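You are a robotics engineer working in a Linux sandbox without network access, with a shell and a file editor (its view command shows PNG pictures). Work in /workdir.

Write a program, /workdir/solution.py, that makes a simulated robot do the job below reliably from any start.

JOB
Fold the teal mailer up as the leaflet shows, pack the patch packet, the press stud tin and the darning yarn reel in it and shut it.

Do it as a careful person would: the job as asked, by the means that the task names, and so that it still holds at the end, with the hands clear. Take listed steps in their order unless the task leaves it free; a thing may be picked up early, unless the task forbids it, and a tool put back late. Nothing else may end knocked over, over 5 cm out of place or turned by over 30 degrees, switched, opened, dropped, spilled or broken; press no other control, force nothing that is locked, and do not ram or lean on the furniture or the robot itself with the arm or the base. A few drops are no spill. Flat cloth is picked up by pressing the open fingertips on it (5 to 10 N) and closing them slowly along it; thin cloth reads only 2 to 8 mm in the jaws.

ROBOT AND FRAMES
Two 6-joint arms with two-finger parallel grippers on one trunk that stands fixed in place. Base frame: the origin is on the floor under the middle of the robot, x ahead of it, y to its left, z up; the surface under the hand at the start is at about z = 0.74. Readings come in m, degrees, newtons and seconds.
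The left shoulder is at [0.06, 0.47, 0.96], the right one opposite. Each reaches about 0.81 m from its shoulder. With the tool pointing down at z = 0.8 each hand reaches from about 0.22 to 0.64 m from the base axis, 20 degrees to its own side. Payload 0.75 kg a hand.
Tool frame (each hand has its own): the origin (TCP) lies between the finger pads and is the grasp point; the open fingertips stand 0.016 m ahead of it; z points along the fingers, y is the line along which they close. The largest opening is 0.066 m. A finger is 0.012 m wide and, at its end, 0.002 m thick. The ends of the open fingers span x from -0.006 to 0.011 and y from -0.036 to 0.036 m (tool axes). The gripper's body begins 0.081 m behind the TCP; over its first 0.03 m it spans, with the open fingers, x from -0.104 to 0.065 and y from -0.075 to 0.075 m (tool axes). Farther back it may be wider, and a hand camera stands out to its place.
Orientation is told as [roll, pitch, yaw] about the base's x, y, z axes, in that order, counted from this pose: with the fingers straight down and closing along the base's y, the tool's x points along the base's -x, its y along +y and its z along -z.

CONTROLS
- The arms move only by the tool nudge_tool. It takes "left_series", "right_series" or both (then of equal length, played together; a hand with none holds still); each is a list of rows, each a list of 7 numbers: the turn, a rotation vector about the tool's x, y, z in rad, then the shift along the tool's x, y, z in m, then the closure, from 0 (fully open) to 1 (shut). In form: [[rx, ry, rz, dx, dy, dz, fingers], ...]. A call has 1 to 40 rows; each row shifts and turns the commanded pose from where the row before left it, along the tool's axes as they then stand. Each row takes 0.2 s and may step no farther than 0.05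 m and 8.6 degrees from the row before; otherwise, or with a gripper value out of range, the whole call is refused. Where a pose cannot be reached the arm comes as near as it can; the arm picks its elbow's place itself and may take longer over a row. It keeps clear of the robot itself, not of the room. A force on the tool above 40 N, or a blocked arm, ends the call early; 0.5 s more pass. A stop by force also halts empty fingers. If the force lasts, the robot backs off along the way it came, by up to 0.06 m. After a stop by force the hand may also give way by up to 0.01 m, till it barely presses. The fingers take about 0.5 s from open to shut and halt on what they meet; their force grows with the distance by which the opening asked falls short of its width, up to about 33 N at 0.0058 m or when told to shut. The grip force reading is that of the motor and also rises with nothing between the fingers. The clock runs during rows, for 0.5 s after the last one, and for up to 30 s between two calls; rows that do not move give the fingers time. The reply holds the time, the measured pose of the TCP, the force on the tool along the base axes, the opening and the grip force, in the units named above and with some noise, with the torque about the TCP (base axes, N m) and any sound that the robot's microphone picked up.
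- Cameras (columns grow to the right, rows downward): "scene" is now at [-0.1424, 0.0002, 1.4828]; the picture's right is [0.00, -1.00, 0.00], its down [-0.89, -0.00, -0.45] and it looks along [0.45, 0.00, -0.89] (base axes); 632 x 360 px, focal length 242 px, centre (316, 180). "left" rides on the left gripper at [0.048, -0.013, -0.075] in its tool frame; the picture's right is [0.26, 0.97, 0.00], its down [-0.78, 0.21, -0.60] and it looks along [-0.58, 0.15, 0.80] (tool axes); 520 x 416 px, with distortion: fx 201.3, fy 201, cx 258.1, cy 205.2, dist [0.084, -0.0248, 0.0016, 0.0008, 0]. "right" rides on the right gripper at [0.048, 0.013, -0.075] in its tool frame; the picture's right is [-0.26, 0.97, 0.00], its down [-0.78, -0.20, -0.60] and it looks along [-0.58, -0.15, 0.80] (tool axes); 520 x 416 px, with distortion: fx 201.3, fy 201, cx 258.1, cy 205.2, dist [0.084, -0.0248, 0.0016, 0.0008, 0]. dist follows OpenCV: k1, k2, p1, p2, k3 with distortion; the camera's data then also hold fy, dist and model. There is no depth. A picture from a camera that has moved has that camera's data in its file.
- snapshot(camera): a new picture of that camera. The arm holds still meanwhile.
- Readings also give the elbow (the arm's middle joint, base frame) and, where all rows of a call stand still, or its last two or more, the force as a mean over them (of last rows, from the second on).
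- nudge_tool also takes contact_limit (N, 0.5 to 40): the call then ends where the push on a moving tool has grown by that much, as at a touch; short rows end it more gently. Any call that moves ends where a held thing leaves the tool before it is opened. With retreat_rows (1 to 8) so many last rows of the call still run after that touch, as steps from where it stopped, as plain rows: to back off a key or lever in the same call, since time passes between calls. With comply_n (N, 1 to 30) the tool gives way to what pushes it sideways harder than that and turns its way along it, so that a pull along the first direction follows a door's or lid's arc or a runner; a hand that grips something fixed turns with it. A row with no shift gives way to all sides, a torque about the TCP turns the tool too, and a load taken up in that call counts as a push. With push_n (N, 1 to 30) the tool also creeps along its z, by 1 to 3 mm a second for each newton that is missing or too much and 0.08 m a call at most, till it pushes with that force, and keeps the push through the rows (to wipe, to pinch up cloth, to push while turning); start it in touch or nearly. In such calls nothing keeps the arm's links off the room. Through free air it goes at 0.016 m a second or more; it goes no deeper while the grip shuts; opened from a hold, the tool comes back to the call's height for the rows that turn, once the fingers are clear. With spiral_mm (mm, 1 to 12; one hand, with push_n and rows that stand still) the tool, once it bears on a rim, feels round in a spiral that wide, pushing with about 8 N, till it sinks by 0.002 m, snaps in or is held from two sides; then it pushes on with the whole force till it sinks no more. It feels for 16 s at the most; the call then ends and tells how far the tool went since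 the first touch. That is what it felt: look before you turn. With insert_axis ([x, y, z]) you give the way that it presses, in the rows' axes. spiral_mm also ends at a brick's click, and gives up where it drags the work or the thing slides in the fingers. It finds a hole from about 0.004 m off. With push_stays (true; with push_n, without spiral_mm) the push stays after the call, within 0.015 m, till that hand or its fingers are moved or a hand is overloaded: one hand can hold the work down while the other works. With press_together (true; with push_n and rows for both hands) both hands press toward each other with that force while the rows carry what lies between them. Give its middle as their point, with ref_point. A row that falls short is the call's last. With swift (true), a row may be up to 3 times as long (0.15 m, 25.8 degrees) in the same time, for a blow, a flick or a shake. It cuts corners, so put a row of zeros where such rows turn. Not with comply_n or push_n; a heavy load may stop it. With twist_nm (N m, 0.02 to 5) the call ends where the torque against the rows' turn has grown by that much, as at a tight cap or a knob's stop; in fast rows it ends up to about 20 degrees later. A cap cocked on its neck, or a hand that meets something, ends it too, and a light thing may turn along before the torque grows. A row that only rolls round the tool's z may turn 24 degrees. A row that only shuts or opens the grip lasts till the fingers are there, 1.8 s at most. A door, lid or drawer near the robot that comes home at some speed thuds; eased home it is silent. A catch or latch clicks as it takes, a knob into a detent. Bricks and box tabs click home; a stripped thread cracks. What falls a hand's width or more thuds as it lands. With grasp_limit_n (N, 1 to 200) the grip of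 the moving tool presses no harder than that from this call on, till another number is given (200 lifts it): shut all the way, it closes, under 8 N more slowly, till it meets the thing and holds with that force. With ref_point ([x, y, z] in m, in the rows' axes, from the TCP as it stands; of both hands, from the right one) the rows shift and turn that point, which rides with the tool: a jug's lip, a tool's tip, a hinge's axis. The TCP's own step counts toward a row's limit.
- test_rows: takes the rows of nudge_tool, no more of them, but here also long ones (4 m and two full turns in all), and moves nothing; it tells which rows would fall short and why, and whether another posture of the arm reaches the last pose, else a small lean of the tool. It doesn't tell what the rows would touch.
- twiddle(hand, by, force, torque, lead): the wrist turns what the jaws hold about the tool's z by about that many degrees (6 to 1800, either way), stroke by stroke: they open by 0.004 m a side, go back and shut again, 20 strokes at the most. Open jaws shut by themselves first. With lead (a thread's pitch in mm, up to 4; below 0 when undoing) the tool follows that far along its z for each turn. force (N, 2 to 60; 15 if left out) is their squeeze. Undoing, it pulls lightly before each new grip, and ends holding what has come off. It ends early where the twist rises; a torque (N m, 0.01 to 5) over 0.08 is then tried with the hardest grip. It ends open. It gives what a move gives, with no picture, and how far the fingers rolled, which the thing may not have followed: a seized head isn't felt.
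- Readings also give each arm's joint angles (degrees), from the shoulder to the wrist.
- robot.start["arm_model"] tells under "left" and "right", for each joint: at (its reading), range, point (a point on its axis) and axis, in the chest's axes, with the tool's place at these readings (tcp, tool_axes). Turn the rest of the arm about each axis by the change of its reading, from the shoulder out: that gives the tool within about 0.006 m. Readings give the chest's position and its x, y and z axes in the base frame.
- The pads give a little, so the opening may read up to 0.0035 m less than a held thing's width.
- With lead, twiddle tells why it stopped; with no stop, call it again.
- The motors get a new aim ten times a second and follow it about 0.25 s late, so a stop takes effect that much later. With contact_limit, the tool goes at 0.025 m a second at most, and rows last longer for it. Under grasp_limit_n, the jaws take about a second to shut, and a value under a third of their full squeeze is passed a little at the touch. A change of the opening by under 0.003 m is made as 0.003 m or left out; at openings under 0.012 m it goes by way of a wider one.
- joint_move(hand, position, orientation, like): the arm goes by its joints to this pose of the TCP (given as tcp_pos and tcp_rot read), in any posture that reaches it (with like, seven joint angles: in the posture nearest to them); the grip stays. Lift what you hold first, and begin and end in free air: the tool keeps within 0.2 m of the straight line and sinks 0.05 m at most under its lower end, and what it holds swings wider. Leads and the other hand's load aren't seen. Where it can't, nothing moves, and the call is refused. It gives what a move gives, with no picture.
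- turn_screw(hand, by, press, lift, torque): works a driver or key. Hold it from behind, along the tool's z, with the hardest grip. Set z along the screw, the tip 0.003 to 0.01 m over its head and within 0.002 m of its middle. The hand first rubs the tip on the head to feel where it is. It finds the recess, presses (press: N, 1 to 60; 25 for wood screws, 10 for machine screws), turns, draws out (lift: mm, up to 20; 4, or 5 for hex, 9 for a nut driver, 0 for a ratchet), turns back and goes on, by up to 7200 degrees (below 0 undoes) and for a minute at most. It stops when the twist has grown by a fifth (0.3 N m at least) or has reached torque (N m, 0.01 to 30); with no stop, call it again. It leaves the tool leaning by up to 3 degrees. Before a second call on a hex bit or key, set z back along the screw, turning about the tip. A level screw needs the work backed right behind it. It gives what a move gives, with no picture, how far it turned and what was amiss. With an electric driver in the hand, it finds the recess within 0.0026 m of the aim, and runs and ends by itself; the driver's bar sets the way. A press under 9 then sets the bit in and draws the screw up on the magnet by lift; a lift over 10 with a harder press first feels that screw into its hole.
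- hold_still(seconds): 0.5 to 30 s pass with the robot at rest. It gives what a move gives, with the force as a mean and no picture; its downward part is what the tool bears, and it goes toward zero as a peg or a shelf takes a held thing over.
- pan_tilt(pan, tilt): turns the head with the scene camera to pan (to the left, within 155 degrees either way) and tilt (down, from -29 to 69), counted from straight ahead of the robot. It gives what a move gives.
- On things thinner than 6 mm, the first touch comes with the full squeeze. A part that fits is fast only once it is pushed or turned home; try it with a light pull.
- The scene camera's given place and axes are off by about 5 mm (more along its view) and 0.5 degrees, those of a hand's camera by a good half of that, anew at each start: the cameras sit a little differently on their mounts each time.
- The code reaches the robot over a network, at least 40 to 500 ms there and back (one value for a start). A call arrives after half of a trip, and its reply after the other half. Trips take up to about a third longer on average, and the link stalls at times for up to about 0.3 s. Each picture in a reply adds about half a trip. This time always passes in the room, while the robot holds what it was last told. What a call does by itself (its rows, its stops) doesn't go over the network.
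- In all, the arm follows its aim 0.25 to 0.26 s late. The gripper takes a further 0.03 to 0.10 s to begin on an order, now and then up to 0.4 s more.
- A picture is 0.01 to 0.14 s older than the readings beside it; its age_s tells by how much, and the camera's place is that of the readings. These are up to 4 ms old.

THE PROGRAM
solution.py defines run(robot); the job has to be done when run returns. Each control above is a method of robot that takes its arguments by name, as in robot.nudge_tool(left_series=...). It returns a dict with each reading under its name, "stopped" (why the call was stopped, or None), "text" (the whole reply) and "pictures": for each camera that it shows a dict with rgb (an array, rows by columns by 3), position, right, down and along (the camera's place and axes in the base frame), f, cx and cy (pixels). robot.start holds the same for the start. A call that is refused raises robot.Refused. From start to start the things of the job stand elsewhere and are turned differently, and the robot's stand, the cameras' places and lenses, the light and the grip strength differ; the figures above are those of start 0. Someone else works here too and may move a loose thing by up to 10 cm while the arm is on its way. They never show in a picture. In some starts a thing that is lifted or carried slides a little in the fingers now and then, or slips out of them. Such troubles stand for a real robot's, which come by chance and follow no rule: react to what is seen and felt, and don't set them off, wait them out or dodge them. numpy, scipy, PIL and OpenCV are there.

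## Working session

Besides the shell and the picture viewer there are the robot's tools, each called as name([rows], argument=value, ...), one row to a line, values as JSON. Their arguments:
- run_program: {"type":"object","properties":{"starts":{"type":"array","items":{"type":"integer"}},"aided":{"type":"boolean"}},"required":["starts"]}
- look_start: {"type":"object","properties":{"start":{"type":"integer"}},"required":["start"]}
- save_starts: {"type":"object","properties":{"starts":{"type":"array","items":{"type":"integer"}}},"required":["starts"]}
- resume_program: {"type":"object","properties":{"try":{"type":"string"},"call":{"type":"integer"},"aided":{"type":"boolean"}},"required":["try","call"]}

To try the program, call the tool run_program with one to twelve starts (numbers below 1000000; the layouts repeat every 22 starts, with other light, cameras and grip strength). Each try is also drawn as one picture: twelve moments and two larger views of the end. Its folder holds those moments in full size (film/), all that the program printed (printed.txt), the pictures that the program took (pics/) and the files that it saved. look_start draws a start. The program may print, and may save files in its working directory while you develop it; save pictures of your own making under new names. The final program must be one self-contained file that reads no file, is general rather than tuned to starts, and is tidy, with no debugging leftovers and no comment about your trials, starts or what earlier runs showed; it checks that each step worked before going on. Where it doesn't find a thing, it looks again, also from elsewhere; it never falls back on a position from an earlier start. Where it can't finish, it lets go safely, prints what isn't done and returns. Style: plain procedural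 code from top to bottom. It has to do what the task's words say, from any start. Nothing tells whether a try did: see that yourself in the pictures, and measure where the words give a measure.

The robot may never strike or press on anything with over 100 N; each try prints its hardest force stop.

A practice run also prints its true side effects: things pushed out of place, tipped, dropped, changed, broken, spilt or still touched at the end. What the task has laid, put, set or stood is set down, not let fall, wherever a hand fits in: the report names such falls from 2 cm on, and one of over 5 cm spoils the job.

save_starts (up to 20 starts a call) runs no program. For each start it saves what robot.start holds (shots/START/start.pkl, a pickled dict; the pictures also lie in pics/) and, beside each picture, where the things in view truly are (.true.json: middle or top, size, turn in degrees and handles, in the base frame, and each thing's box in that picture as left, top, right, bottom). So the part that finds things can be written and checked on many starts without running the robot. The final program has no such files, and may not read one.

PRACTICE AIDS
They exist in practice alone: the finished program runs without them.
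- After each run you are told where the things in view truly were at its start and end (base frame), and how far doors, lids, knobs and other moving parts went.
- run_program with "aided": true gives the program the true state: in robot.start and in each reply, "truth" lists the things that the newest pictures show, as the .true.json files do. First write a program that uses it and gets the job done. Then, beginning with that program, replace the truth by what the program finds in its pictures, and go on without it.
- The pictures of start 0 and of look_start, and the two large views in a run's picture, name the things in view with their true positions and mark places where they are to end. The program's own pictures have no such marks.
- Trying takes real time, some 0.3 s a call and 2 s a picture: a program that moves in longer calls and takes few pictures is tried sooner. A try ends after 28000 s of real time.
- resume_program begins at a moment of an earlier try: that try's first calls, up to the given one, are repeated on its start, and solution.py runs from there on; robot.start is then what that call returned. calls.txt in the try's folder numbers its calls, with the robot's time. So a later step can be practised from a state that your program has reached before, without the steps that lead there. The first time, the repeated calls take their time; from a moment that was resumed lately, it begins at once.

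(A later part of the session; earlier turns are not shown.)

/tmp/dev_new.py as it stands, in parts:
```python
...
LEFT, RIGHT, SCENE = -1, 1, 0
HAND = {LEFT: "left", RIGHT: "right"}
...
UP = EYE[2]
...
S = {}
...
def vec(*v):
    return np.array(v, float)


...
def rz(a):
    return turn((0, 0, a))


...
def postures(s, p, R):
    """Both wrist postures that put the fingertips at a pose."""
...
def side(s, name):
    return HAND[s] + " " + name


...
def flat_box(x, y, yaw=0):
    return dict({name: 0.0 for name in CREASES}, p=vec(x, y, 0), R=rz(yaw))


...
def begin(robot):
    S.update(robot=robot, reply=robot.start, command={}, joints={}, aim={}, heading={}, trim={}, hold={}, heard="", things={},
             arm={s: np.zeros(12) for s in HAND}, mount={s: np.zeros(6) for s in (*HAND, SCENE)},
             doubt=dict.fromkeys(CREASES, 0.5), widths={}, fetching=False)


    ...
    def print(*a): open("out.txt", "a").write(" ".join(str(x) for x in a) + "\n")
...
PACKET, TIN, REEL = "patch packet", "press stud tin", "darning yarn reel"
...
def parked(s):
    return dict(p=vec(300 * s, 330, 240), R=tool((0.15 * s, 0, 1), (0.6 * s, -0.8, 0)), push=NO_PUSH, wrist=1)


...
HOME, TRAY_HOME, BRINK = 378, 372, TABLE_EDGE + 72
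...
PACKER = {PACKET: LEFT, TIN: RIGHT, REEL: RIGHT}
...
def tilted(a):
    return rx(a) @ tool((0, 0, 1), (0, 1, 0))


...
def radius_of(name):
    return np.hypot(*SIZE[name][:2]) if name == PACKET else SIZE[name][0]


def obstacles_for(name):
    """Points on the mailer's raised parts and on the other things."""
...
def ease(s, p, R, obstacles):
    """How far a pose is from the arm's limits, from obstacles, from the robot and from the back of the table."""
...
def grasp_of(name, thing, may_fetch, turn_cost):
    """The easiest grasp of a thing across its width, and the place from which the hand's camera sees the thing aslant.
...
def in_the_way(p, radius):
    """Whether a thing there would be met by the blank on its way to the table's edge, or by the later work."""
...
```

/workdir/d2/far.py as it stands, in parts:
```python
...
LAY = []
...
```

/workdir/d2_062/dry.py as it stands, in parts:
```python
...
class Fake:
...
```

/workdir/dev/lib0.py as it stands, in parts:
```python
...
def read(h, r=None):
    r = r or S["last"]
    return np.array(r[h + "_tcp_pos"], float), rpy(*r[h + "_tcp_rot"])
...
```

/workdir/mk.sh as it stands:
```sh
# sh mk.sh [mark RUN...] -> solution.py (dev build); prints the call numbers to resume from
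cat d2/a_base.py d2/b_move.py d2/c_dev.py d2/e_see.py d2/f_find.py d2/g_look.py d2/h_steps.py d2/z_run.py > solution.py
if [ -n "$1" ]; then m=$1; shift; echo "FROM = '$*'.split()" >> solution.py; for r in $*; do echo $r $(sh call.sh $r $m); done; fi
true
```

```bash
cd /workdir && cp final_062.py solution.py && for r in 066_start22 067_start35 068_start32; do echo "== $r"; grep -E "find .* (-1|1) |grasp|gap|Trouble|>>|in tray|ITEM" runs/$r/out.txt | cut -c1-130; done
```

```text
== 066_start22
   ITEM patch packet [-216.  516.    9.] 33.0 0 t 372.3
   ITEM press stud tin [326. 392.  10.] -70.0 0 t 372.3
   ITEM darning yarn reel [290. 536.  15.] -91.0 0 t 372.3
   . find patch packet -1 0.88 [-210.  521.    0.] 122 False
   . grasp patch packet [-210.  521.    7.] True [  -7.4   25.8 -146.1]
   . patch packet gap 43.5
   ITEM patch packet [-255.  514.    9.] -1.0 0 t 397.2
   . find patch packet -1 0.88 [-249.  520.    0.] 88 False
   . grasp patch packet [-249.  520.    7.] False [21.5 -0.4 -2. ]
   . patch packet gap 43.5
   ITEM patch packet [-251.  514.    9.] -2.0 0 t 418.7
   ITEM patch packet [-192.  346.   83.] 1.0 0 t 423.1
   ITEM patch packet [-42. 374.  12.] 1.0 0 t 427.9
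   ITEM patch packet [-45. 373.  12.] -1.0 0 t 439.7
   . in tray patch packet 1.0
   . find press stud tin 1 0.73 [329. 393.   0.] 0 False
   . grasp press stud tin [329. 393.   8.] True [-15.7  15.7 -89. ]
   . press stud tin gap 47.0
   ITEM press stud tin [328. 386.  10.] -70.0 0 t 455.2
   . find press stud tin 1 0.78 [331. 388.   0.] 0 False
   . grasp press stud tin [331. 388.   8.] False [  13.1  -31.6 -131.9]
   . press stud tin gap 47.3
   ITEM press stud tin [184. 346.  86.] 64.0 0 t 477.6
   ITEM press stud tin [ 32. 388.  13.] 64.0 0 t 482.5
   ITEM patch packet [-39. 370.  12.] 1.0 0 t 493.4
   ITEM press stud tin [ 35. 387.  13.] 65.0 0 t 493.4
   . in tray press stud tin 1.0
   . find darning yarn reel 1 0.74 [293. 539.   0.] 0 False
   . find darning yarn reel 1 0.57 [313. 523.   0.] 139 True
   . grasp darning yarn reel [293. 539.  13.] True [ -12.1   20.9 -118.6]
   . darning yarn reel gap 33.0
   ITEM darning yarn reel [299. 536.  15.] -91.0 0 t 511.3
   . find darning yarn reel 1 0.76 [301. 538.   0.] 0 False
   . find darning yarn reel 1 0.58 [325. 543.   0.] 9 True
   . grasp darning yarn reel [301. 538.  13.] False [  9.4  -7.2 -74.8]
   . darning yarn reel gap 33.0
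   ITEM darning yarn reel [297. 542.  16.] -89.0 0 t 530.9
   ITEM darning yarn reel [190. 351.  85.] -14.0 1 t 536.0
   ITEM darning yarn reel [  2. 350.  18.] -14.0 0 t 541.1
   . in tray darning yarn reel 1.0
== 067_start35
   ITEM patch packet [-320.  315.    9.] -25.0 0 t 340.4
   ITEM press stud tin [326. 386.  10.] -91.0 0 t 340.4
   ITEM darning yarn reel [326. 466.  15.] -108.0 0 t 340.4
   . find patch packet -1 0.91 [-321.  318.    0.] 66 False
   . grasp patch packet [-321.  318.    7.] True [ -9.2 -43.2 150.6]
   >> left hand out of reach, approached as far as the arm can: row 6 (row 6: joint 6 at its end (1 is at the shoulder); short by 
   . patch packet gap 42.9
   ITEM patch packet [-317.  319.    9.] -1.0 0 t 363.4
   . find patch packet -1 0.91 [-318.  321.    0.] 90 False
   . grasp patch packet [-318.  321.    7.] False [   0.   -33.6 -176.8]
   . patch packet gap 42.9
   ITEM patch packet [-188.  356.   76.] 180.0 0 t 388.9
   ITEM patch packet [-34. 381.  12.] 179.0 0 t 393.3
   ITEM patch packet [-39. 379.  12.] 178.0 0 t 403.7
   . in tray patch packet 0.86
   . find press stud tin 1 0.74 [324. 393.   0.] 0 False
   . grasp press stud tin [324. 393.   8.] True [-11.1 -41.6 144.9]
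   . press stud tin gap 46.7
   ITEM press stud tin [322. 382.  11.] -91.0 0 t 417.7
   . find press stud tin 1 0.8 [319. 389.   0.] 0 False
   . grasp press stud tin [319. 389.   8.] False [  0.  42. 175.]
   . press stud tin gap 47.4
   ITEM press stud tin [188. 347.  86.] 88.0 0 t 441.8
   ITEM press stud tin [ 37. 392.  14.] 87.0 1 t 446.2
   ITEM patch packet [-34. 377.  12.] 179.0 0 t 456.5
   . in tray press stud tin 1.0
   . find darning yarn reel 1 0.74 [321. 474.   0.] 0 False
   . find darning yarn reel 1 0.56 [346. 465.   0.] 155 True
   . grasp darning yarn reel [321. 474.  13.] True [ -14.    18.3 -103.8]
   . darning yarn reel gap 33.3
   ITEM darning yarn reel [326. 461.  15.] -109.0 0 t 472.2
   . find darning yarn reel 1 0.76 [321. 469.   0.] 0 False
   . find darning yarn reel 1 0.58 [332. 447.   0.] 111 True
   . grasp darning yarn reel [321. 469.  13.] False [   3.9  -14.4 -149.4]
   . darning yarn reel gap 33.3
   ITEM darning yarn reel [197. 353.  92.] 40.0 1 t 497.2
   ITEM darning yarn reel [  9. 353.  21.] 40.0 1 t 501.8
   ITEM darning yarn reel [  8. 354.  18.] 40.0 0 t 512.8
   . in tray darning yarn reel 1.0
== 068_start32
   ITEM patch packet [-320.  486.    9.] -14.0 0 t 330.6
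   ITEM press stud tin [352. 381.  10.] -83.0 0 t 330.6
   ITEM darning yarn reel [235. 514.  15.] -62.0 0 t 330.6
   . find patch packet -1 0.92 [-323.  485.    0.] 75 False
   . grasp patch packet [-323.  485.    7.] True [ -3.8 -28.7 162.7]
   . patch packet gap 42.9
   ITEM patch packet [-323.  487.    9.] -16.0 0 t 348.6
   ITEM patch packet [-317.  512.    9.] -3.0 0 t 351.2
   . find patch packet -1 0.91 [-320.  512.    0.] 88 False
   . grasp patch packet [-320.  512.    7.] False [  0.6  33.2 174.9]
   . patch packet gap 42.9
   ITEM patch packet [-190.  352.   88.] 180.0 0 t 376.2
   ITEM patch packet [-39. 378.  15.] 180.0 0 t 380.6
   ITEM patch packet [-40. 378.  12.] 179.0 0 t 391.6
   . in tray patch packet 0.8
   . find press stud tin 1 0.71 [347. 384.   0.] 0 False
   . grasp press stud tin [347. 384.   8.] True [ -22.4   29.2 -101.9]
   . press stud tin gap 47.1
   ITEM press stud tin [356. 377.  10.] -83.0 0 t 405.2
   ITEM press stud tin [412. 327.  10.] -84.0 0 t 414.5
   . find press stud tin 1 0.16 [385. 369.   0.] 0 False
   . find press stud tin 1 0.77 [409. 332.   0.] 0 False
   . grasp press stud tin [409. 332.   8.] False [   9.4  -35.1 -146.4]
   . press stud tin gap 47.1
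   ITEM press stud tin [187. 347.  85.] 65.0 1 t 434.0
   ITEM press stud tin [ 32. 389.  13.] 65.0 1 t 438.3
   ITEM press stud tin [ 35. 388.  13.] 66.0 0 t 449.5
   . in tray press stud tin 1.0
   . find darning yarn reel 1 0.73 [228. 518.   0.] 0 False
   . find darning yarn reel 1 0.55 [247. 504.   0.] 146 True
   . grasp darning yarn reel [228. 518.  13.] True [ -12.1   20.9 -118.6]
   . darning yarn reel gap 32.9
   ITEM darning yarn reel [236. 517.  16.] -63.0 0 t 463.2
   ITEM darning yarn reel [248. 504.  15.] -64.0 0 t 465.6
   . find darning yarn reel 1 0.74 [245. 506.   0.] 0 False
   . find darning yarn reel 1 0.56 [221. 509.   0.] 175 True
   . grasp darning yarn reel [245. 506.  13.] False [ 8.7  8.7 89.7]
   . darning yarn reel gap 33.0
   ITEM darning yarn reel [189. 350.  92.] -153.0 0 t 496.9
   ITEM darning yarn reel [  1. 351.  25.] -153.0 0 t 501.5
   ITEM darning yarn reel [  1. 351.  18.] -153.0 0 t 512.5
   . in tray darning yarn reel 1.0
```

```bash
cd /workdir && grep ">>" runs/067_start35/out.txt | cut -c1-500; sh mk.sh && cp solution.py /tmp/dev_new.py; cp final_062.py solution.py; cat > /tmp/q1.py <<'EOF'
import sys
sys.argv = [sys.argv[0], "/tmp/dev_new.py", "0"]
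exec(open('/workdir/d2/far.py').read().split("rng = np.random")[0])
begin(Fake()); S["box"] = dict(flat_box(0, 372), front=89, back=89, **{side(s, k): 90 for s in HAND for k in ("outer", "top", "inner", "front ear", "back ear")})
ob = obstacles_for(PACKET)
for R, tag in ((tilted(21.5), "pack"), (tilted(-20), "f20"), (tilted(-32), "f32")):
    for a in (-24, 156):
        print(tag, a, [round(ease(LEFT, vec(-321, 318, 7 + z), rz(a) @ R, ob)) for z in (0, 35, 60, 100)], [postures(LEFT, vec(-321, 318, 7 + z), rz(a) @ R)[0].round() for z in (0, 60)])
# which grips the undisplaced layouts choose
for n, L in enumerate(LAY):
    out = []
    for name, (p, yaw) in L.items():
        for stage in ("flat", "tray"):
            begin(Fake()); S["things"] = {k: dict(p=v[0], yaw=v[1], lying=False) for k, v in L.items()}
            S["box"] = flat_box(0, 350) if stage == "flat" else dict(flat_box(0, 372), front=89, back=89, **{side(s, k): 90 for s in HAND for k in ("outer", "top", "inner", "front ear", "back ear")})
            for s in HAND: S["aim"][s] = parked(s)
            if (stage == "flat") != in_the_way(p, radius_of(name)) and stage == "flat": continue
            if stage == "tray" and abs(p[0]) < 265 + radius_of(name) and p[1] < HOME + 90 + radius_of(name): continue
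            g = grasp_of(name, S["things"][name], True, 0.01); g0 = grasp_of(name, S["things"][name], False, 0.01)
            if g["fetch"]: out.append((name[:6], stage, p[:2].round().tolist(), round(yaw), "packing ease", [round(ease(PACKER[name], q, g0["R"], obstacles_for(name))) for q in (g0["p"], g0["sight"], g0["p"] + 100 * UP)]))
    print(n, out)
EOF
python3 /tmp/q1.py
```

```text
   >> left hand out of reach, approached as far as the arm can: row 6 (row 6: joint 6 at its end (1 is at the shoulder); short by 0.01 m and 1.0 degrees)
pack -24 [-9, -7, 0, 1] [array([  32.,   15.,  149., -147.,    5.,  -25.]), array([  32.,   -0.,  148.,  -15.,   12., -158.])]
pack 156 [37, 42, 43, 43] [array([ 29.,  30., 114.,   2.,  57.,   3.]), array([ 29.,  21., 114.,   2.,  67.,   4.])]
f20 -24 [-7, -6, -6, -6] [array([  29.,   29.,  116.,    2.,   56., -177.]), array([  29.,   20.,  115.,    2.,   65., -176.])]
f20 156 [-9, -4, 2, 12] [array([  32.,   14.,  148., -126.,    3.,  134.]), array([ 32.,  -0., 147., -11.,  14.,  19.])]
f32 -24 [-7, -7, -7, -7] [array([  28.,   36.,  105.,    2.,   70., -177.]), array([  28.,   28.,  105.,    2.,   79., -177.])]
f32 156 [-7, 1, -4, -4] [array([  34.,   18.,  155., -168.,   25.,  177.]), array([  34.,   -1.,  155., -140.,    8.,  148.])]
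0 []
1 []
2 []
3 [('darnin', 'tray', [176.0, 590.0], -11, 'packing ease', [-1, -8, 0])]
4 []
5 []
6 []
7 []
8 []
9 []
10 []
11 []
12 []
13 []
14 []
15 []
16 []
17 [('patch ', 'flat', [-172.0, 534.0], 54, 'packing ease', [-3, -5, -4]), ('patch ', 'tray', [-172.0, 534.0], 54, 'packing ease', [-3, -5, -4])]
18 []
19 []
```

```bash
cd /workdir && cat mkfinal.py && python3 mkfinal.py && python3 d2/fake.py 2>&1 | tail -5; awk 'length > 140' solution.py | wc -l; grep -nE "dev_|mark\(|FROM|pickle|open\(|DRY|truth" solution.py; python3 -m pyflakes solution.py 2>&1 | head; wc -l solution.py; sed -n '/^# -* seeing/,/^# -* the things/p' solution.py | head -5; grep -n "^# ---" solution.py
```

```text
# python3 mkfinal.py -> solution.py (final build, no dev hooks); a copy goes to final.py
import re
t = "".join(open("/workdir/d2/%s.py" % n).read() for n in "a_base b_move e_see f_find g_look h_steps z_run".split())
def sub(a, b):
    global t
    assert a in t, a
    t = t.replace(a, b)
sub("from scipy.optimize import least_squares\n", "")
sub("thing if dev_dry() else ", "")
sub("if dev_dry() or ", "if ")
sub("dev_attempt", "attempt")
sub(".Refused as e:", ".Refused:")
sub("FROM = []\n", "")
sub("def slide_tray(goal=(0, TRAY_HOME, 0)):", "def slide_tray():")
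sub("""    place = vec(*S["box"]["p"][:2], yaw_of(S["box"]))\n    f = 1""", """    place, goal = vec(*S["box"]["p"][:2], yaw_of(S["box"])), vec(0, TRAY_HOME, 0)\n    f = 1""")
sub('S["box"], sigma, support = fit_box(', 'S["box"] = fit_box(')
sub("return changed(guess, x[:count]), np.sqrt(np.diag(sure))[:count], support", "return changed(guess, x[:count])")
sub("step, sure, support = robust_step(", "step, sure = robust_step(")
sub("return x, cov, (abs(r - J @ x) < 2).sum()", "return x, cov")
t = re.sub(r"(?m)^ *(dev_\w+\(.*|mark\(.*|if dev_(dry|skip)\(.*)\n", "", t)
assert not re.search(r"dev_|mark\(|MARKS|truth", t), re.findall(r".*(?:dev_|mark\(|MARKS|truth).*", t)
open("/workdir/solution.py", "w").write(t); open("/workdir/final.py", "w").write(t)
print(t.count("\n"), "lines; longest", max(map(len, t.split("\n"))))
1561 lines; longest 140
0 out.txt
The mailer is folded, packed and shut.
0
python3.13: No module named pyflakes
1561 solution.py
# ---------------------------------------------------------------- seeing

def make_rim():
    """Points along the panels' outlines with their panel, outward direction and kind, and a map of the panels."""
    names = list(PANELS)
28:# ---------------------------------------------------------------- small geometry
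81:# ---------------------------------------------------------------- the arms
146:# ---------------------------------------------------------------- the mailer
207:# ---------------------------------------------------------------- moving
401:# ---------------------------------------------------------------- seeing
770:# ---------------------------------------------------------------- looking
885:# ---------------------------------------------------------------- gripping the mailer
928:# ---------------------------------------------------------------- front and back walls
1055:# ---------------------------------------------------------------- ears and side walls
1186:# ---------------------------------------------------------------- the things
1372:# ---------------------------------------------------------------- the lid
1496:# ---------------------------------------------------------------- the job
```

```bash
cd /workdir && sed -n 401,885p solution.py
```

```text
# ---------------------------------------------------------------- seeing

def make_rim():
    """Points along the panels' outlines with their panel, outward direction and kind, and a map of the panels."""
    names = list(PANELS)
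    labels = np.full((600, 600), -1, np.int32)
    points, outward, owner = [], [], []
    for k, name in enumerate(names):
        outline = np.array(PANELS[name][3], float)
        cv2.fillPoly(labels, [np.round(outline + 300).astype(np.int32)], k)
        for a, b in zip(outline, np.roll(outline, -1, 0)):
            length = np.linalg.norm(b - a)
            count = int(length / 5)
            for u in (np.arange(count) + 1) / (count + 1):
                points.append([*(a + (b - a) * u), MID])
                outward.append([(b - a)[1] / length, (a - b)[0] / length, 0])
                owner.append(k)
    points, outward = np.array(points), np.array(outward)
    beyond = np.round(points + 1.2 * outward + 300).astype(int)
    neighbour = labels[beyond[:, 1], beyond[:, 0]]
    joined = lambda a, b: b >= 0 and (PANELS[names[a]][0] == names[b] or PANELS[names[b]][0] == names[a])
    return points, outward, np.array(owner), np.array([not joined(a, b) for a, b in zip(owner, neighbour)]), labels


def carried_by(name):
    return [name] + carried_by(PANELS[name][0]) if name != "base" else []


RIM, RIM_OUT, RIM_PANEL, RIM_CUT, PANEL_MAP = make_rim()
MOVED_BY = np.array([[crease in carried_by(name) for crease in CREASES] for name in PANELS])


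def make_view(s, picture):
    """A picture with what is needed to place it; s is a hand or the scene camera."""
    rgb = cv2.GaussianBlur(picture["rgb"].astype(np.float32), (0, 0), 0.6)
    axes = Rotation.from_matrix(TO_TABLE @ np.column_stack([picture[k] for k in ("right", "down", "along")])).as_matrix()
    view = dict(s=s, rgb=rgb, bright=np.percentile(rgb.max(2), 90), place=to_table(picture["position"]), axes=axes,
                f=vec(picture["f"], picture.get("fy", picture["f"])), centre=vec(picture["cx"], picture["cy"]),
                dist=vec(*picture.get("dist", (0, 0, 0, 0, 0))))
    if s != SCENE:
        p, R = pose_read(s)
        view.update(q=motor_joints(s), place=R.T @ (view["place"] - p), axes=R.T @ axes)
    return placed(view)


def placed(view):
    """The view with the camera's true place c and axes R, by the calibration."""
    s = view["s"]
    p, R = (view["place"], view["axes"]) if s == SCENE else true_pose(s, view["q"])
    c, axes = (p, R) if s == SCENE else (p + R @ view["place"], R @ view["axes"])
    return dict(view, pivot=p, c=c + axes @ S["mount"][s][:3], R=axes @ turn(S["mount"][s][3:]))


def project(view, points):
    local = (points - view["c"]) @ view["R"]
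    x, y = (local[..., i] / np.maximum(local[..., 2], 1) for i in (0, 1))
    k1, k2, p1, p2, k3 = view["dist"]
    r = np.minimum(x * x + y * y, 3)
    gain = 1 + r * (k1 + r * (k2 + r * k3))
    distorted = np.stack([x * gain + 2 * p1 * x * y + p2 * (r + 2 * x * x), y * gain + p1 * (r + 2 * y * y) + 2 * p2 * x * y], -1)
    return distorted * view["f"] + view["centre"]


def colours(view, pixels):
    """The colours at a two-dimensional array of places; black outside the picture."""
    return cv2.remap(view["rgb"], pixels.astype(np.float32), None, cv2.INTER_LINEAR)


def tealness(rgb):
    return (rgb[..., 1] - rgb[..., 0]) / (rgb[..., 1] + rgb[..., 0] + 30)


def background(view, rgb):
    """Where a colour is neither the mailer's face nor the dark robot."""
    level = rgb.max(-1) / view["bright"]
    return (tealness(rgb) < 0.1) & ((level > 0.7) | ((level > 0.35) & (rgb[..., 0] > 1.3 * rgb[..., 2])))


def first_hit(c, points, placed_panels, skip):
    """How far beyond each point (below 0: before it) the ray from c first meets a panel other than its own."""
    nearest = np.full(len(points), np.inf)
    length = np.linalg.norm(points - c, axis=1)
    for k, (p0, R0) in enumerate(placed_panels):
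        start, way = (c - p0) @ R0, (points - c) @ R0
        t = (MID - start[2]) / (way[:, 2] + 1e-9)
        x, y = np.clip(start[:2] + t[:, None] * way[:, :2] + 300.5, 0, 599).astype(int).T
        nearest = np.where((PANEL_MAP[y, x] == k) & (t > 0) & (skip != k), np.minimum(nearest, (t - 1) * length), nearest)
    return nearest


def outline_in(view, box):
    """The rim points where teal should end in a view: panel, place, pixel, normal and pixels per mm of motion."""
    panels = list(frames(box).values())
    p0, R0 = (np.array([panel[i] for panel in panels])[RIM_PANEL] for i in (0, 1))
    points, out = p0 + np.einsum("nij,nj->ni", R0, RIM), np.einsum("nij,nj->ni", R0, RIM_OUT)
    ray = points - view["c"]
    distance = np.linalg.norm(ray, axis=1)
    ray /= distance[:, None]
    facing = -(ray * R0[:, :, 2]).sum(1)
    across = np.cross(np.cross(R0[:, :, 2], out), ray) * -np.sign(facing)[:, None]
    slant = np.linalg.norm(across, axis=1)
    across /= slant[:, None] + 1e-9
    points = points + MID * np.where(RIM_CUT[:, None], R0[:, :, 2] * np.sign(facing)[:, None], across)
    pixels = project(view, points)
    scale = view["f"][0] / distance
    keep = ((ray @ view["R"][:, 2] > 0.5) & (slant > 0.3) & (abs(facing) * scale > 0.06)
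            & ((pixels > 4) & (pixels < vec(*view["rgb"].shape[1::-1]) - 5)).all(1))
    points, pixels, across, panel, scale = points[keep], pixels[keep], across[keep], RIM_PANEL[keep], scale[keep]
    cut_face = (RIM_CUT * -CARD * (ray * out).sum(1))[keep] * scale
    free = np.isinf(first_hit(view["c"], points + across * (1 + 2 / scale)[:, None], panels, panel))
    keep = (first_hit(view["c"], points, panels, panel) > -4) & (free | (cut_face > 1.5))
    points, pixels, across = points[keep], pixels[keep], across[keep]
    slopes = np.stack([project(view, points + 0.1 * axis) - pixels for axis in EYE], -1) / 0.1
    along = np.einsum("nij,nj->ni", slopes, np.cross(across, points - view["c"]))
    normal = along[:, ::-1] * (-1, 1) / np.linalg.norm(along, axis=1)[:, None]
    gain = np.einsum("ni,nij->nj", normal, slopes)
    sign = np.sign((gain * across).sum(1))[:, None]
    return panel[keep], points, pixels, normal * sign, gain * sign


def teal_ends(view, pixels, normals, reach):
    """How many pixels along its normal from each pixel the nearest end of the teal is; nan where there is none."""
    if not len(pixels):
        return np.zeros(0)
    count = int(2 * reach.max()) + 5
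    steps = np.arange(-count, count + 1) / 2
    rgb = colours(view, pixels[:, None] + normals[:, None] * steps[:, None])
    green = rgb[..., 1] - rgb[..., 0]
    fall = green[:, :-2] - green[:, 2:]
    before, peak, after = fall[:, 2:-4], fall[:, 3:-3], fall[:, 4:-2]
    found = (peak > 4) & (peak >= before) & (peak > after) & (tealness(rgb[:, :-8]) > 0.14) & background(view, rgb[:, 8:])
    offsets = steps[4:-4] + 0.25 * (after - before) / np.maximum(2 * peak - before - after, 1e-3)
    offsets = np.where(found & (abs(offsets) < reach[:, None]), offsets, np.inf)
    best = offsets[np.arange(len(pixels)), abs(offsets).argmin(1)]
    return np.where(np.isinf(best), np.nan, best)


def twists(points, axes):
    """The motions, as columns of turn and shift, that one degree about each axis makes."""
    return np.radians(np.hstack([axes, np.cross(points, axes)])).T


def free_motions(point, axes=EYE):
    return np.hstack([np.vstack([0 * EYE, axes]), twists(point, axes.T)])


def box_motions(box):
    """The motions of each panel for a change of the box's place, turn and creases."""
    panels = frames(box)
    hinges = [(panels[name][0] + panels[name][1] @ vec(*PANELS[name][1], MID), panels[name][1] @ vec(*PANELS[name][2], 0))
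              for name in CREASES]
    motions = np.hstack([free_motions(box["p"]), twists(*map(np.array, zip(*hinges)))])
    return motions * np.hstack([np.ones((len(PANELS), 6)), MOVED_BY])[:, None]


def changed(box, x):
    return dict({name: box[name] + a for name, a in zip(CREASES, x[6:])}, p=box["p"] + x[:3], R=turn(x[3:6]) @ box["R"])


def shifted(view, x):
    """The view with its camera moved, and turned about the fingertips or the head."""
    return dict(view, c=view["pivot"] + turn(x[3:]) @ (view["c"] - view["pivot"]) + x[:3], R=turn(x[3:]) @ view["R"])


def edge_rows(view, box, motions, cov):
    """Finds the outline in a view. motions tells how each unknown moves each panel against the camera."""
    panel, points, pixels, normals, gain = outline_in(view, box)
    J = np.einsum("ni,nik->nk", np.hstack([np.cross(points, gain), gain]), motions[panel])
    noise = np.hypot(0.25, 0.4 * np.linalg.norm(gain, axis=1))
    spread = np.sqrt(((J @ cov) * J).sum(1) + noise ** 2)
    offsets = teal_ends(view, pixels, normals, np.clip(2.5 * spread, 2, 50))
    seen = np.isfinite(offsets)
    return J[seen] / noise[seen, None], offsets[seen] / noise[seen], (spread / noise)[seen]


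def robust_step(rows, J0, r0):
    """The change that fits the edge rows best, given the plain rows J0 x = r0, and its covariance."""
    J, r, spread = (np.concatenate(part) for part in zip(*rows))
    x = np.zeros(J.shape[1])
    for narrow in (1, 0.8, 0.6, 0.5):
        weight = 0.15 / (1 + ((r - J @ x) / np.maximum(narrow * spread, 1.5)) ** 2) ** 2
        cov = np.linalg.inv((J.T * weight) @ J + J0.T @ J0)
        x = cov @ ((J.T * weight) @ r + J0.T @ r0)
    return x, cov


def fit_box(views, guess, doubt, slack, holds):
    """Fits the mailer's place and creases to views. doubt: how far each may be from the guess; slack: each camera."""
    count = len(doubt)
    sigma = np.concatenate([doubt, *slack])
    x, cov = np.zeros(len(sigma)), np.diag(sigma ** 2)
    for _ in range(12):
        box = changed(guess, x[:count])
        motions = np.pad(box_motions(box), ((0, 0), (0, 0), (0, len(x) - count)))
        J0, r0, rows = [np.diag(1 / sigma)], [-x / sigma], []
        for i, view in enumerate(views):
            own, relative = slice(count + 6 * i, count + 6 * i + 6), motions.copy()
            relative[:, :, own] = -free_motions(view["pivot"])
            rows.append(edge_rows(shifted(view, x[own]), box, relative, cov))
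        for (panel, point, axes), (p, R), play_in_grip in holds:
            held = on(panel, point, axes, box=box)
            motion, local = motions[list(PANELS).index(panel)], frames(box)[panel][1].T
            sliding, turning = motion[3:] + np.cross(motion[:3].T, held["p"]).T, np.degrees(motion[:3])
            J0.append(np.vstack([local @ sliding, local @ turning]) / play_in_grip[:, None])
            r0.append(np.concatenate([local @ (p - held["p"]), local @ turn_of(R @ held["R"].T)]) / play_in_grip)
        step, sure = robust_step(rows, np.vstack(J0), np.concatenate(r0))
        x, cov = x + step, 0.5 * cov + 0.5 * sure
    return changed(guess, x[:count])


def fit_cameras(views, guess):
    """Fits the errors of both arms and of the cameras' mounts, and the flat blank's place, to views of that blank."""
    sigma = np.concatenate([(6, 6, 0.2, 0.03, 0.03, 2), (3, 3, 4.5, 0.3, 0.3, 0.3)]
                           + [(1.7, 1.7, 3, 0.2, 0.2, 0.2, 1.2, 0.6, 0.6, 3, 1.5, 2, 3, 3, 1.2, 0.2, 0.2, 0.01)] * 2)
    first = {SCENE: 6, LEFT: 12, RIGHT: 30}
    x, cov = np.zeros(len(sigma)), np.diag(sigma ** 2)
    for _ in range(18):
        for s, i in first.items():
            S["mount"][s] = x[i:i + 6]
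            if s != SCENE:
                S["arm"][s] = x[i + 6:i + 18]
        box, rows = dict(guess, p=guess["p"] + x[:3], R=turn(x[3:6]) @ guess["R"]), []
        for view in map(placed, views):
            s, motions = view["s"], np.zeros((6, len(x)))
            own = [free_motions(view["c"], view["R"])]
            if s != SCENE:
                own += [twists(*chain(s, view["q"] + S["arm"][s][:6])[2:]), free_motions(shoulder(s))]
            motions[:, :6] = free_motions(box["p"])
            motions[:, first[s]:first[s] + 6 * len(own)] = -np.hstack(own)
            rows.append(edge_rows(view, box, np.broadcast_to(motions, (len(PANELS), 6, len(x))), cov))
        step, sure = robust_step(rows, np.diag(1 / sigma), -x / sigma)
        x, cov = x + step, 0.55 * cov + 0.45 * sure
    return box, [(abs(r) < 2).mean() if len(r) > 20 else 0 for _, r, _ in rows]


def evidence(view):
    """For each pixel: 1 on teal, -1 where there is surely no mailer, 0 on the dark robot and on what teal encloses."""
    if "evidence" not in view:
        teal = (tealness(view["rgb"]) > 0.14).astype(np.uint8)
        outlines, _ = cv2.findContours(teal, cv2.RETR_EXTERNAL, cv2.CHAIN_APPROX_SIMPLE)
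        enclosed = cv2.drawContours(teal.copy(), outlines, -1, 1, cv2.FILLED)
        view["evidence"] = teal.astype(np.float32) - (background(view, view["rgb"]) & (enclosed == 0))
    return view["evidence"]


def silhouette(view, box):
    mask = np.zeros(view["rgb"].shape[:2], np.float32)
    for k, (p0, R0) in enumerate(frames(box).values()):
        pixels = project(view, p0 + RIM[RIM_PANEL == k] @ R0.T)
        cv2.fillPoly(mask, [np.clip(8 * pixels, -2e4, 2e4).astype(np.int32)], 1, shift=3)
    return mask


def cover(view, box):
    """The share of teal in what shows of the place where the box is thought to be."""
    seen = silhouette(view, box) * evidence(view)
    return (seen > 0).sum() / (abs(seen).sum() + 30)


def on_level(view, pixel, z):
    """The point at height z that a pixel of the scene camera shows."""
    ray = view["R"] @ vec(*(pixel - view["centre"]) / view["f"], 1)
    return view["c"] + ray * (z - view["c"][2]) / ray[2]


def locate(view, box):
    """Seeks the mailer, in its present shape, all over the near part of the table in a scene view."""
    middle = box["p"] + vec(0, 0, 0.4 * max(p[2] + R[2] @ vec(*np.mean(PANELS[name][3], 0), 0) for name, (p, R) in frames(box).items()))
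    teal = np.pad(evidence(view), 50)
    for turns in (np.arange(-60, 61, 6), np.arange(-9, 10, 1.5)):
        tries = []
        for yaw in turns:
            turned = dict(box, R=rz(yaw) @ box["R"])
            _, score, _, at = cv2.minMaxLoc(cv2.matchTemplate(teal, silhouette(view, turned), cv2.TM_CCORR))
            tries.append((score, on_level(view, project(view, middle) + at - 50, middle[2]) - middle, turned))
        _, shift, box = max(tries, key=lambda t: t[0])
        box, middle = dict(box, p=box["p"] + shift), middle + shift
    return box


def likeness(views, box):
    """The teal area, less the background's, in square mm, within the box's silhouettes."""
    return sum((silhouette(view, box) * evidence(view)).sum() * (np.linalg.norm(box["p"] - view["c"]) / view["f"][0]) ** 2
               for view in views)


def likeliest(views, boxes, guess):
    """The box that suits the views best; the guess stands unless another is clearly better."""
    return max([guess, *boxes], key=lambda box: likeness(views, box) + 200 * (box is guess))


# The things to pack: half length, half width and height. Their colours are told against the wood's.
PACKET, TIN, REEL = "patch packet", "press stud tin", "darning yarn reel"
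SIZE = {PACKET: (35, 22, 18), TIN: (24, 24, 20), REEL: (17, 17, 30)}
TINT = dict(paper=vec(0, -0.2, -0.3), blue=vec(-0.3, -0.55, -0.7), grey=vec(-0.3, -0.12, -0.18), cream=vec(0.15, -0.1, -0.17),
            red=vec(-0.6, 0.6, -0.08), flange=vec(0, 0.04, -0.06), shade=vec(-0.6, 0.12, 0.05), hole=vec(-1, 0.05, 0),
            yarn=vec(-0.7, 0.1, 0.5))
TINT_WEIGHT = vec(0.3, 1.5, 1)
LEAST_SCORE = {PACKET: 0.68, TIN: 0.5, REEL: 0.52}


def tints(view):
    """Brightness, redness and yellowness of each pixel against the wood's; zero on the robot and the mailer."""
    def tint(rgb):
        logs = np.log(rgb + 12)
        return np.stack([logs.mean(-1), logs[..., 0] - logs[..., 1], logs[..., 1] - logs[..., 2]], -1)
    rgb = view["rgb"]
    X, Y = np.meshgrid(np.arange(-500, 501, 10.0), np.arange(240, 660, 10.0))
    table = colours(view, project(view, np.stack([X, Y, 0 * X], -1)))
    wood = tint(table[background(view, table)])
    teal = cv2.dilate(((tealness(rgb) > 0.05) & (rgb[..., 2] < 1.12 * rgb[..., 1])).astype(np.uint8), np.ones((3, 3)))
    level = np.maximum(rgb.max(2), 3 * (rgb[..., 1] - rgb[..., 2])) / view["bright"]
    shown = np.clip((level - 0.3) / 0.15, 0, 1) * (1 - teal)
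    return ((tint(rgb) - (np.median(wood, 0) if len(wood) else 0)) * TINT_WEIGHT * shown[..., None]).astype(np.float32)


def portrait(name, lying, yaw, lean, step):
    """How a thing looks when a picture is laid on the level of its top; lean is the shift for each mm of depth."""
    length, width, height = SIZE[name]
    grid = np.stack(np.meshgrid(*[np.arange(-56, 57, step)] * 2), -1)
    picture = np.zeros((*grid.shape[:2], 3), np.float32)
    for depth in np.linspace(height, -4 * lying, 13):
        x, y = np.moveaxis((grid - lean * depth) @ rz(yaw)[:2, :2], -1, 0)
        r, along = (np.hypot(depth + width - height, y), abs(x)) if lying else (np.hypot(x, y), abs(depth - height / 2))
        if name == PACKET:
            inside = (abs(x) < length) & (abs(y) < width)
            parts = [(inside, "grey")] if depth else [(inside, "paper"), (inside & (y < -9.3), "blue")]
        elif name == TIN:
            parts = [(r < width, "red" if depth < 9 else "grey"), (r < (0 if depth else 21.3), "cream")]
        else:
            end = (along > 12) & (along <= 15)
            parts = [((r < 15) & (along < 15), "yarn"), (end & (r < width), "shade" if lying else "flange"), (end & (r < 2.6), "hole")]
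        for where, colour in parts:
            picture[where] = TINT[colour] * TINT_WEIGHT
    return picture


def match(view, tint, name, lying, centre, reach, step, yaws):
    """The score, place and turn of the best likeness to a thing within reach of a centre."""
    top = centre + SIZE[name][2] * UP
    X, Y = np.meshgrid(*(np.arange(-r - 56, r + 57, step) for r in reach))
    points = top + np.stack([X, Y, 0 * X], -1)
    patch = cv2.remap(tint, project(view, points).astype(np.float32), None, cv2.INTER_LINEAR)
    below = view["c"][1] + (points[..., 1] - view["c"][1]) * view["c"][2] / max(view["c"][2] - top[2], 30)
    patch[(below < TABLE_EDGE + 8) | (below > TABLE_BACK)] = 0
    ray = view["c"] - top
    tries = []
    for yaw in yaws if name == PACKET or lying else [0]:
        picture = portrait(name, lying, yaw, ray[:2] / max(ray[2], 30), step)
        window = cv2.dilate(picture.any(2).astype(np.float32), np.ones((2 * int(6 / step) + 1,) * 2))
        picture = cv2.GaussianBlur(picture, (0, 0), 0.9 * np.linalg.norm(ray) / view["f"][0] / step)
        energy = (picture ** 2).sum()
        there = np.maximum(cv2.matchTemplate((patch ** 2).sum(2), window, cv2.TM_CCORR), 0)
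        _, score, _, at = cv2.minMaxLoc(cv2.matchTemplate(patch, picture, cv2.TM_CCORR) / np.sqrt(energy * (there + 0.1 * energy)))
        tries.append((score, centre + vec(*(step * vec(*at) - reach), 0), yaw))
    return max(tries, key=lambda t: t[0])


def find_in(view, name, centre, reach):
    """A thing's place and turn in a view, and whether it lies on its side; None if it is not there."""
    tint, tries = tints(view), []
    for lying in (False, True) if name == REEL else (False,):
        _, p, yaw = match(view, tint, name, lying, centre, reach, 2, np.arange(0, 360, 15))
        score, p, yaw = match(view, tint, name, lying, p, (10, 10), 1, yaw + np.arange(-12, 13, 2))
        tries.append((score - 0.03 * lying, dict(p=p, yaw=wrap(yaw, 180), lying=lying)))
    score, thing = max(tries, key=lambda t: t[0])
    return thing if score > LEAST_SCORE[name] - 0.12 * (max(reach) < 50) else None


# ---------------------------------------------------------------- looking

SURVEY = [((60, 290, 190), (0.35, -0.7, 0.6), (1, 0, 0)), ((110, 450, 130), (0.42, 0, 0.9), (1, 0, 0)),
          ((50, 440, 70), (0.72, 0.45, 0.53), (0.2, -0.3, -1)), ((150, 340, 70), (0.87, 0.06, 0.48), (0, 0, -1)),
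          ((180, 380, 70), (0.82, 0, 0.57), (0, -1, 0)), ((80, 370, 80), (0, -0.47, 0.88), (0, -1, 0)),
          ((230, 470, 110), (0, -0.33, 0.95), (0.8, 0.6, 0)), ((200, 400, 130), (0, -0.33, 0.95), (0, 1, 0)),
          ((40, 270, 70), (0.3, 0.42, 1), (0, 1, 0))]


def snap(s):
    camera = HAND.get(s, "scene")
    reply = S["robot"].snapshot(camera=camera)
    return make_view(s, reply["pictures"][camera])


def parked(s):
    return dict(p=vec(300 * s, 330, 240), R=tool((0.15 * s, 0, 1), (0.6 * s, -0.8, 0)), push=NO_PUSH, wrist=1)


def find_blank():
    """Seeks the flat blank with the scene camera, turning the head if need be. Gives the view that shows it."""
    for pan, tilt in ((0, 52), (20, 48), (-20, 48)):
        S["reply"] = S["robot"].pan_tilt(pan=pan, tilt=tilt)
        view = snap(SCENE)
        S["box"] = locate(view, flat_box(-8 * pan, 350))
        if cover(view, S["box"]) > 0.8:
            return view
    require(False, "the flat mailer is not in sight")


def calibrate():
    """Both hands look at the flat blank from many sides, which tells how far the arms and cameras err."""
    S.update(arm={s: np.zeros(12) for s in HAND}, mount={s: np.zeros(6) for s in (*HAND, SCENE)})
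    for s in HAND:
        take_over(s)
    move({s: [dict(parked(s), gap=66)] for s in HAND})
    views = [find_blank()]
    for s in HAND:
        mirror = vec(s, 1, 1)
        for p, wrist, camera in SURVEY:
            move({s: [dict(p=mirror * p, R=tool(mirror * wrist, mirror * camera), wrist=1), {}]})
            views.append(snap(s))
        move({s: [parked(s)]})
    views.append(snap(SCENE))
    require((evidence(views[0]) * evidence(views[-1]) < 0).sum() < 150, "the mailer moved during the survey")
    S["box"], support = fit_cameras(views, S["box"])
    for s in HAND:
        S["aim"][s]["p"], S["aim"][s]["R"] = true_pose(s, S["joints"][s])
    require(np.median(support) > 0.7, "the survey's pictures do not agree")


def levelled(box):
    return dict(box, p=vec(*box["p"][:2], 0), R=rz(yaw_of(box)))


def yaw_of(box):
    return np.degrees(np.arctan2(box["R"][1, 0], box["R"][0, 0]))


def look(*hands, others=()):
    """Updates the mailer's place and creases from the scene camera and these hands'. others: what else it may be like."""
    views = [snap(s) for s in (SCENE, *hands)]
    box, doubt = likeliest(views, others, S["box"]), (5, 5, 5, 4, 4, 4)
    if box["p"][2] < 3.5:
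        box, doubt = levelled(box), (5, 5, 0.5, 0.5, 0.5, 3)
    if box["p"][2] < 3.5 and not S["hold"]:
        guess, *shapes = (locate(views[0], levelled(shape)) for shape in (S["box"], *others))
        moved = likeliest(views, shapes, guess)
        if likeness(views, moved) > 1.06 * likeness(views, box):
            box = moved
    holds = [(hold, tip_pose(s), vec(3, 3, 1, 2, 2, 3)) for s, hold in S["hold"].items()]
    slack = [np.repeat((0.5, 0.03) if view["s"] == SCENE else (0.7, 0.15), 3) for view in views]
    S["box"] = fit_box(views, box, [*doubt, *(S["doubt"][name] for name in CREASES)], slack, holds)
    for s in S["hold"]:
        note_hold(s)
    return views


def as_held(box):
    """The box, in its shape, where a hand holds it, or else on the table."""
    if not S["hold"]:
        return levelled(box)
    s, hold = next(iter(S["hold"].items()))
    held, (p, R) = on(*hold, box=box), tip_pose(s)
    spin = R @ held["R"].T
    return dict(box, p=p + spin @ (box["p"] - held["p"]), R=spin @ box["R"])


def look_afresh(creases):
    """Finds where the mailer has got to and how far these creases have sprung back."""
    for name in creases:
        S["box"], S["doubt"][name] = as_held(S["box"]), 6
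        look(LEFT, RIGHT, others=[as_held(shaped(**{name: a})) for a in range(0, 96, 8)])


def note_hold(s):
    """Notes how far the card has slid and turned between the fingers of a hand."""
    panel, _, axes = S["hold"][s]
    p0, R0 = frames(S["box"])[panel]
    p, R = tip_pose(s)
    S["hold"][s] = (panel, vec(*((p - p0) @ R0)[:2], MID), rz(turn_of(R0.T @ R @ axes.T)[2]) @ axes)


def find(name):
    """Seeks a thing all over the table: with the scene camera, then with a hand's from several places."""
    thing, s = find_in(snap(SCENE), name, vec(0, 440, 0), (480, 220)), PACKER[name]
    for x, y in ((50, 330), (20, 360), (340, 300), (340, 440), (260, 500)):
        if thing is None:
            move({s: [dict(parked(s), p=vec(x * s, y, 170), gap=66), {}]})
            thing = find_in(snap(s), name, vec((x - 40) * s, y + 50, 0), (150, 130))
    require(thing, "the %s is not in sight" % name)
    S["things"][name] = thing
    return thing


# ---------------------------------------------------------------- gripping the mailer
```

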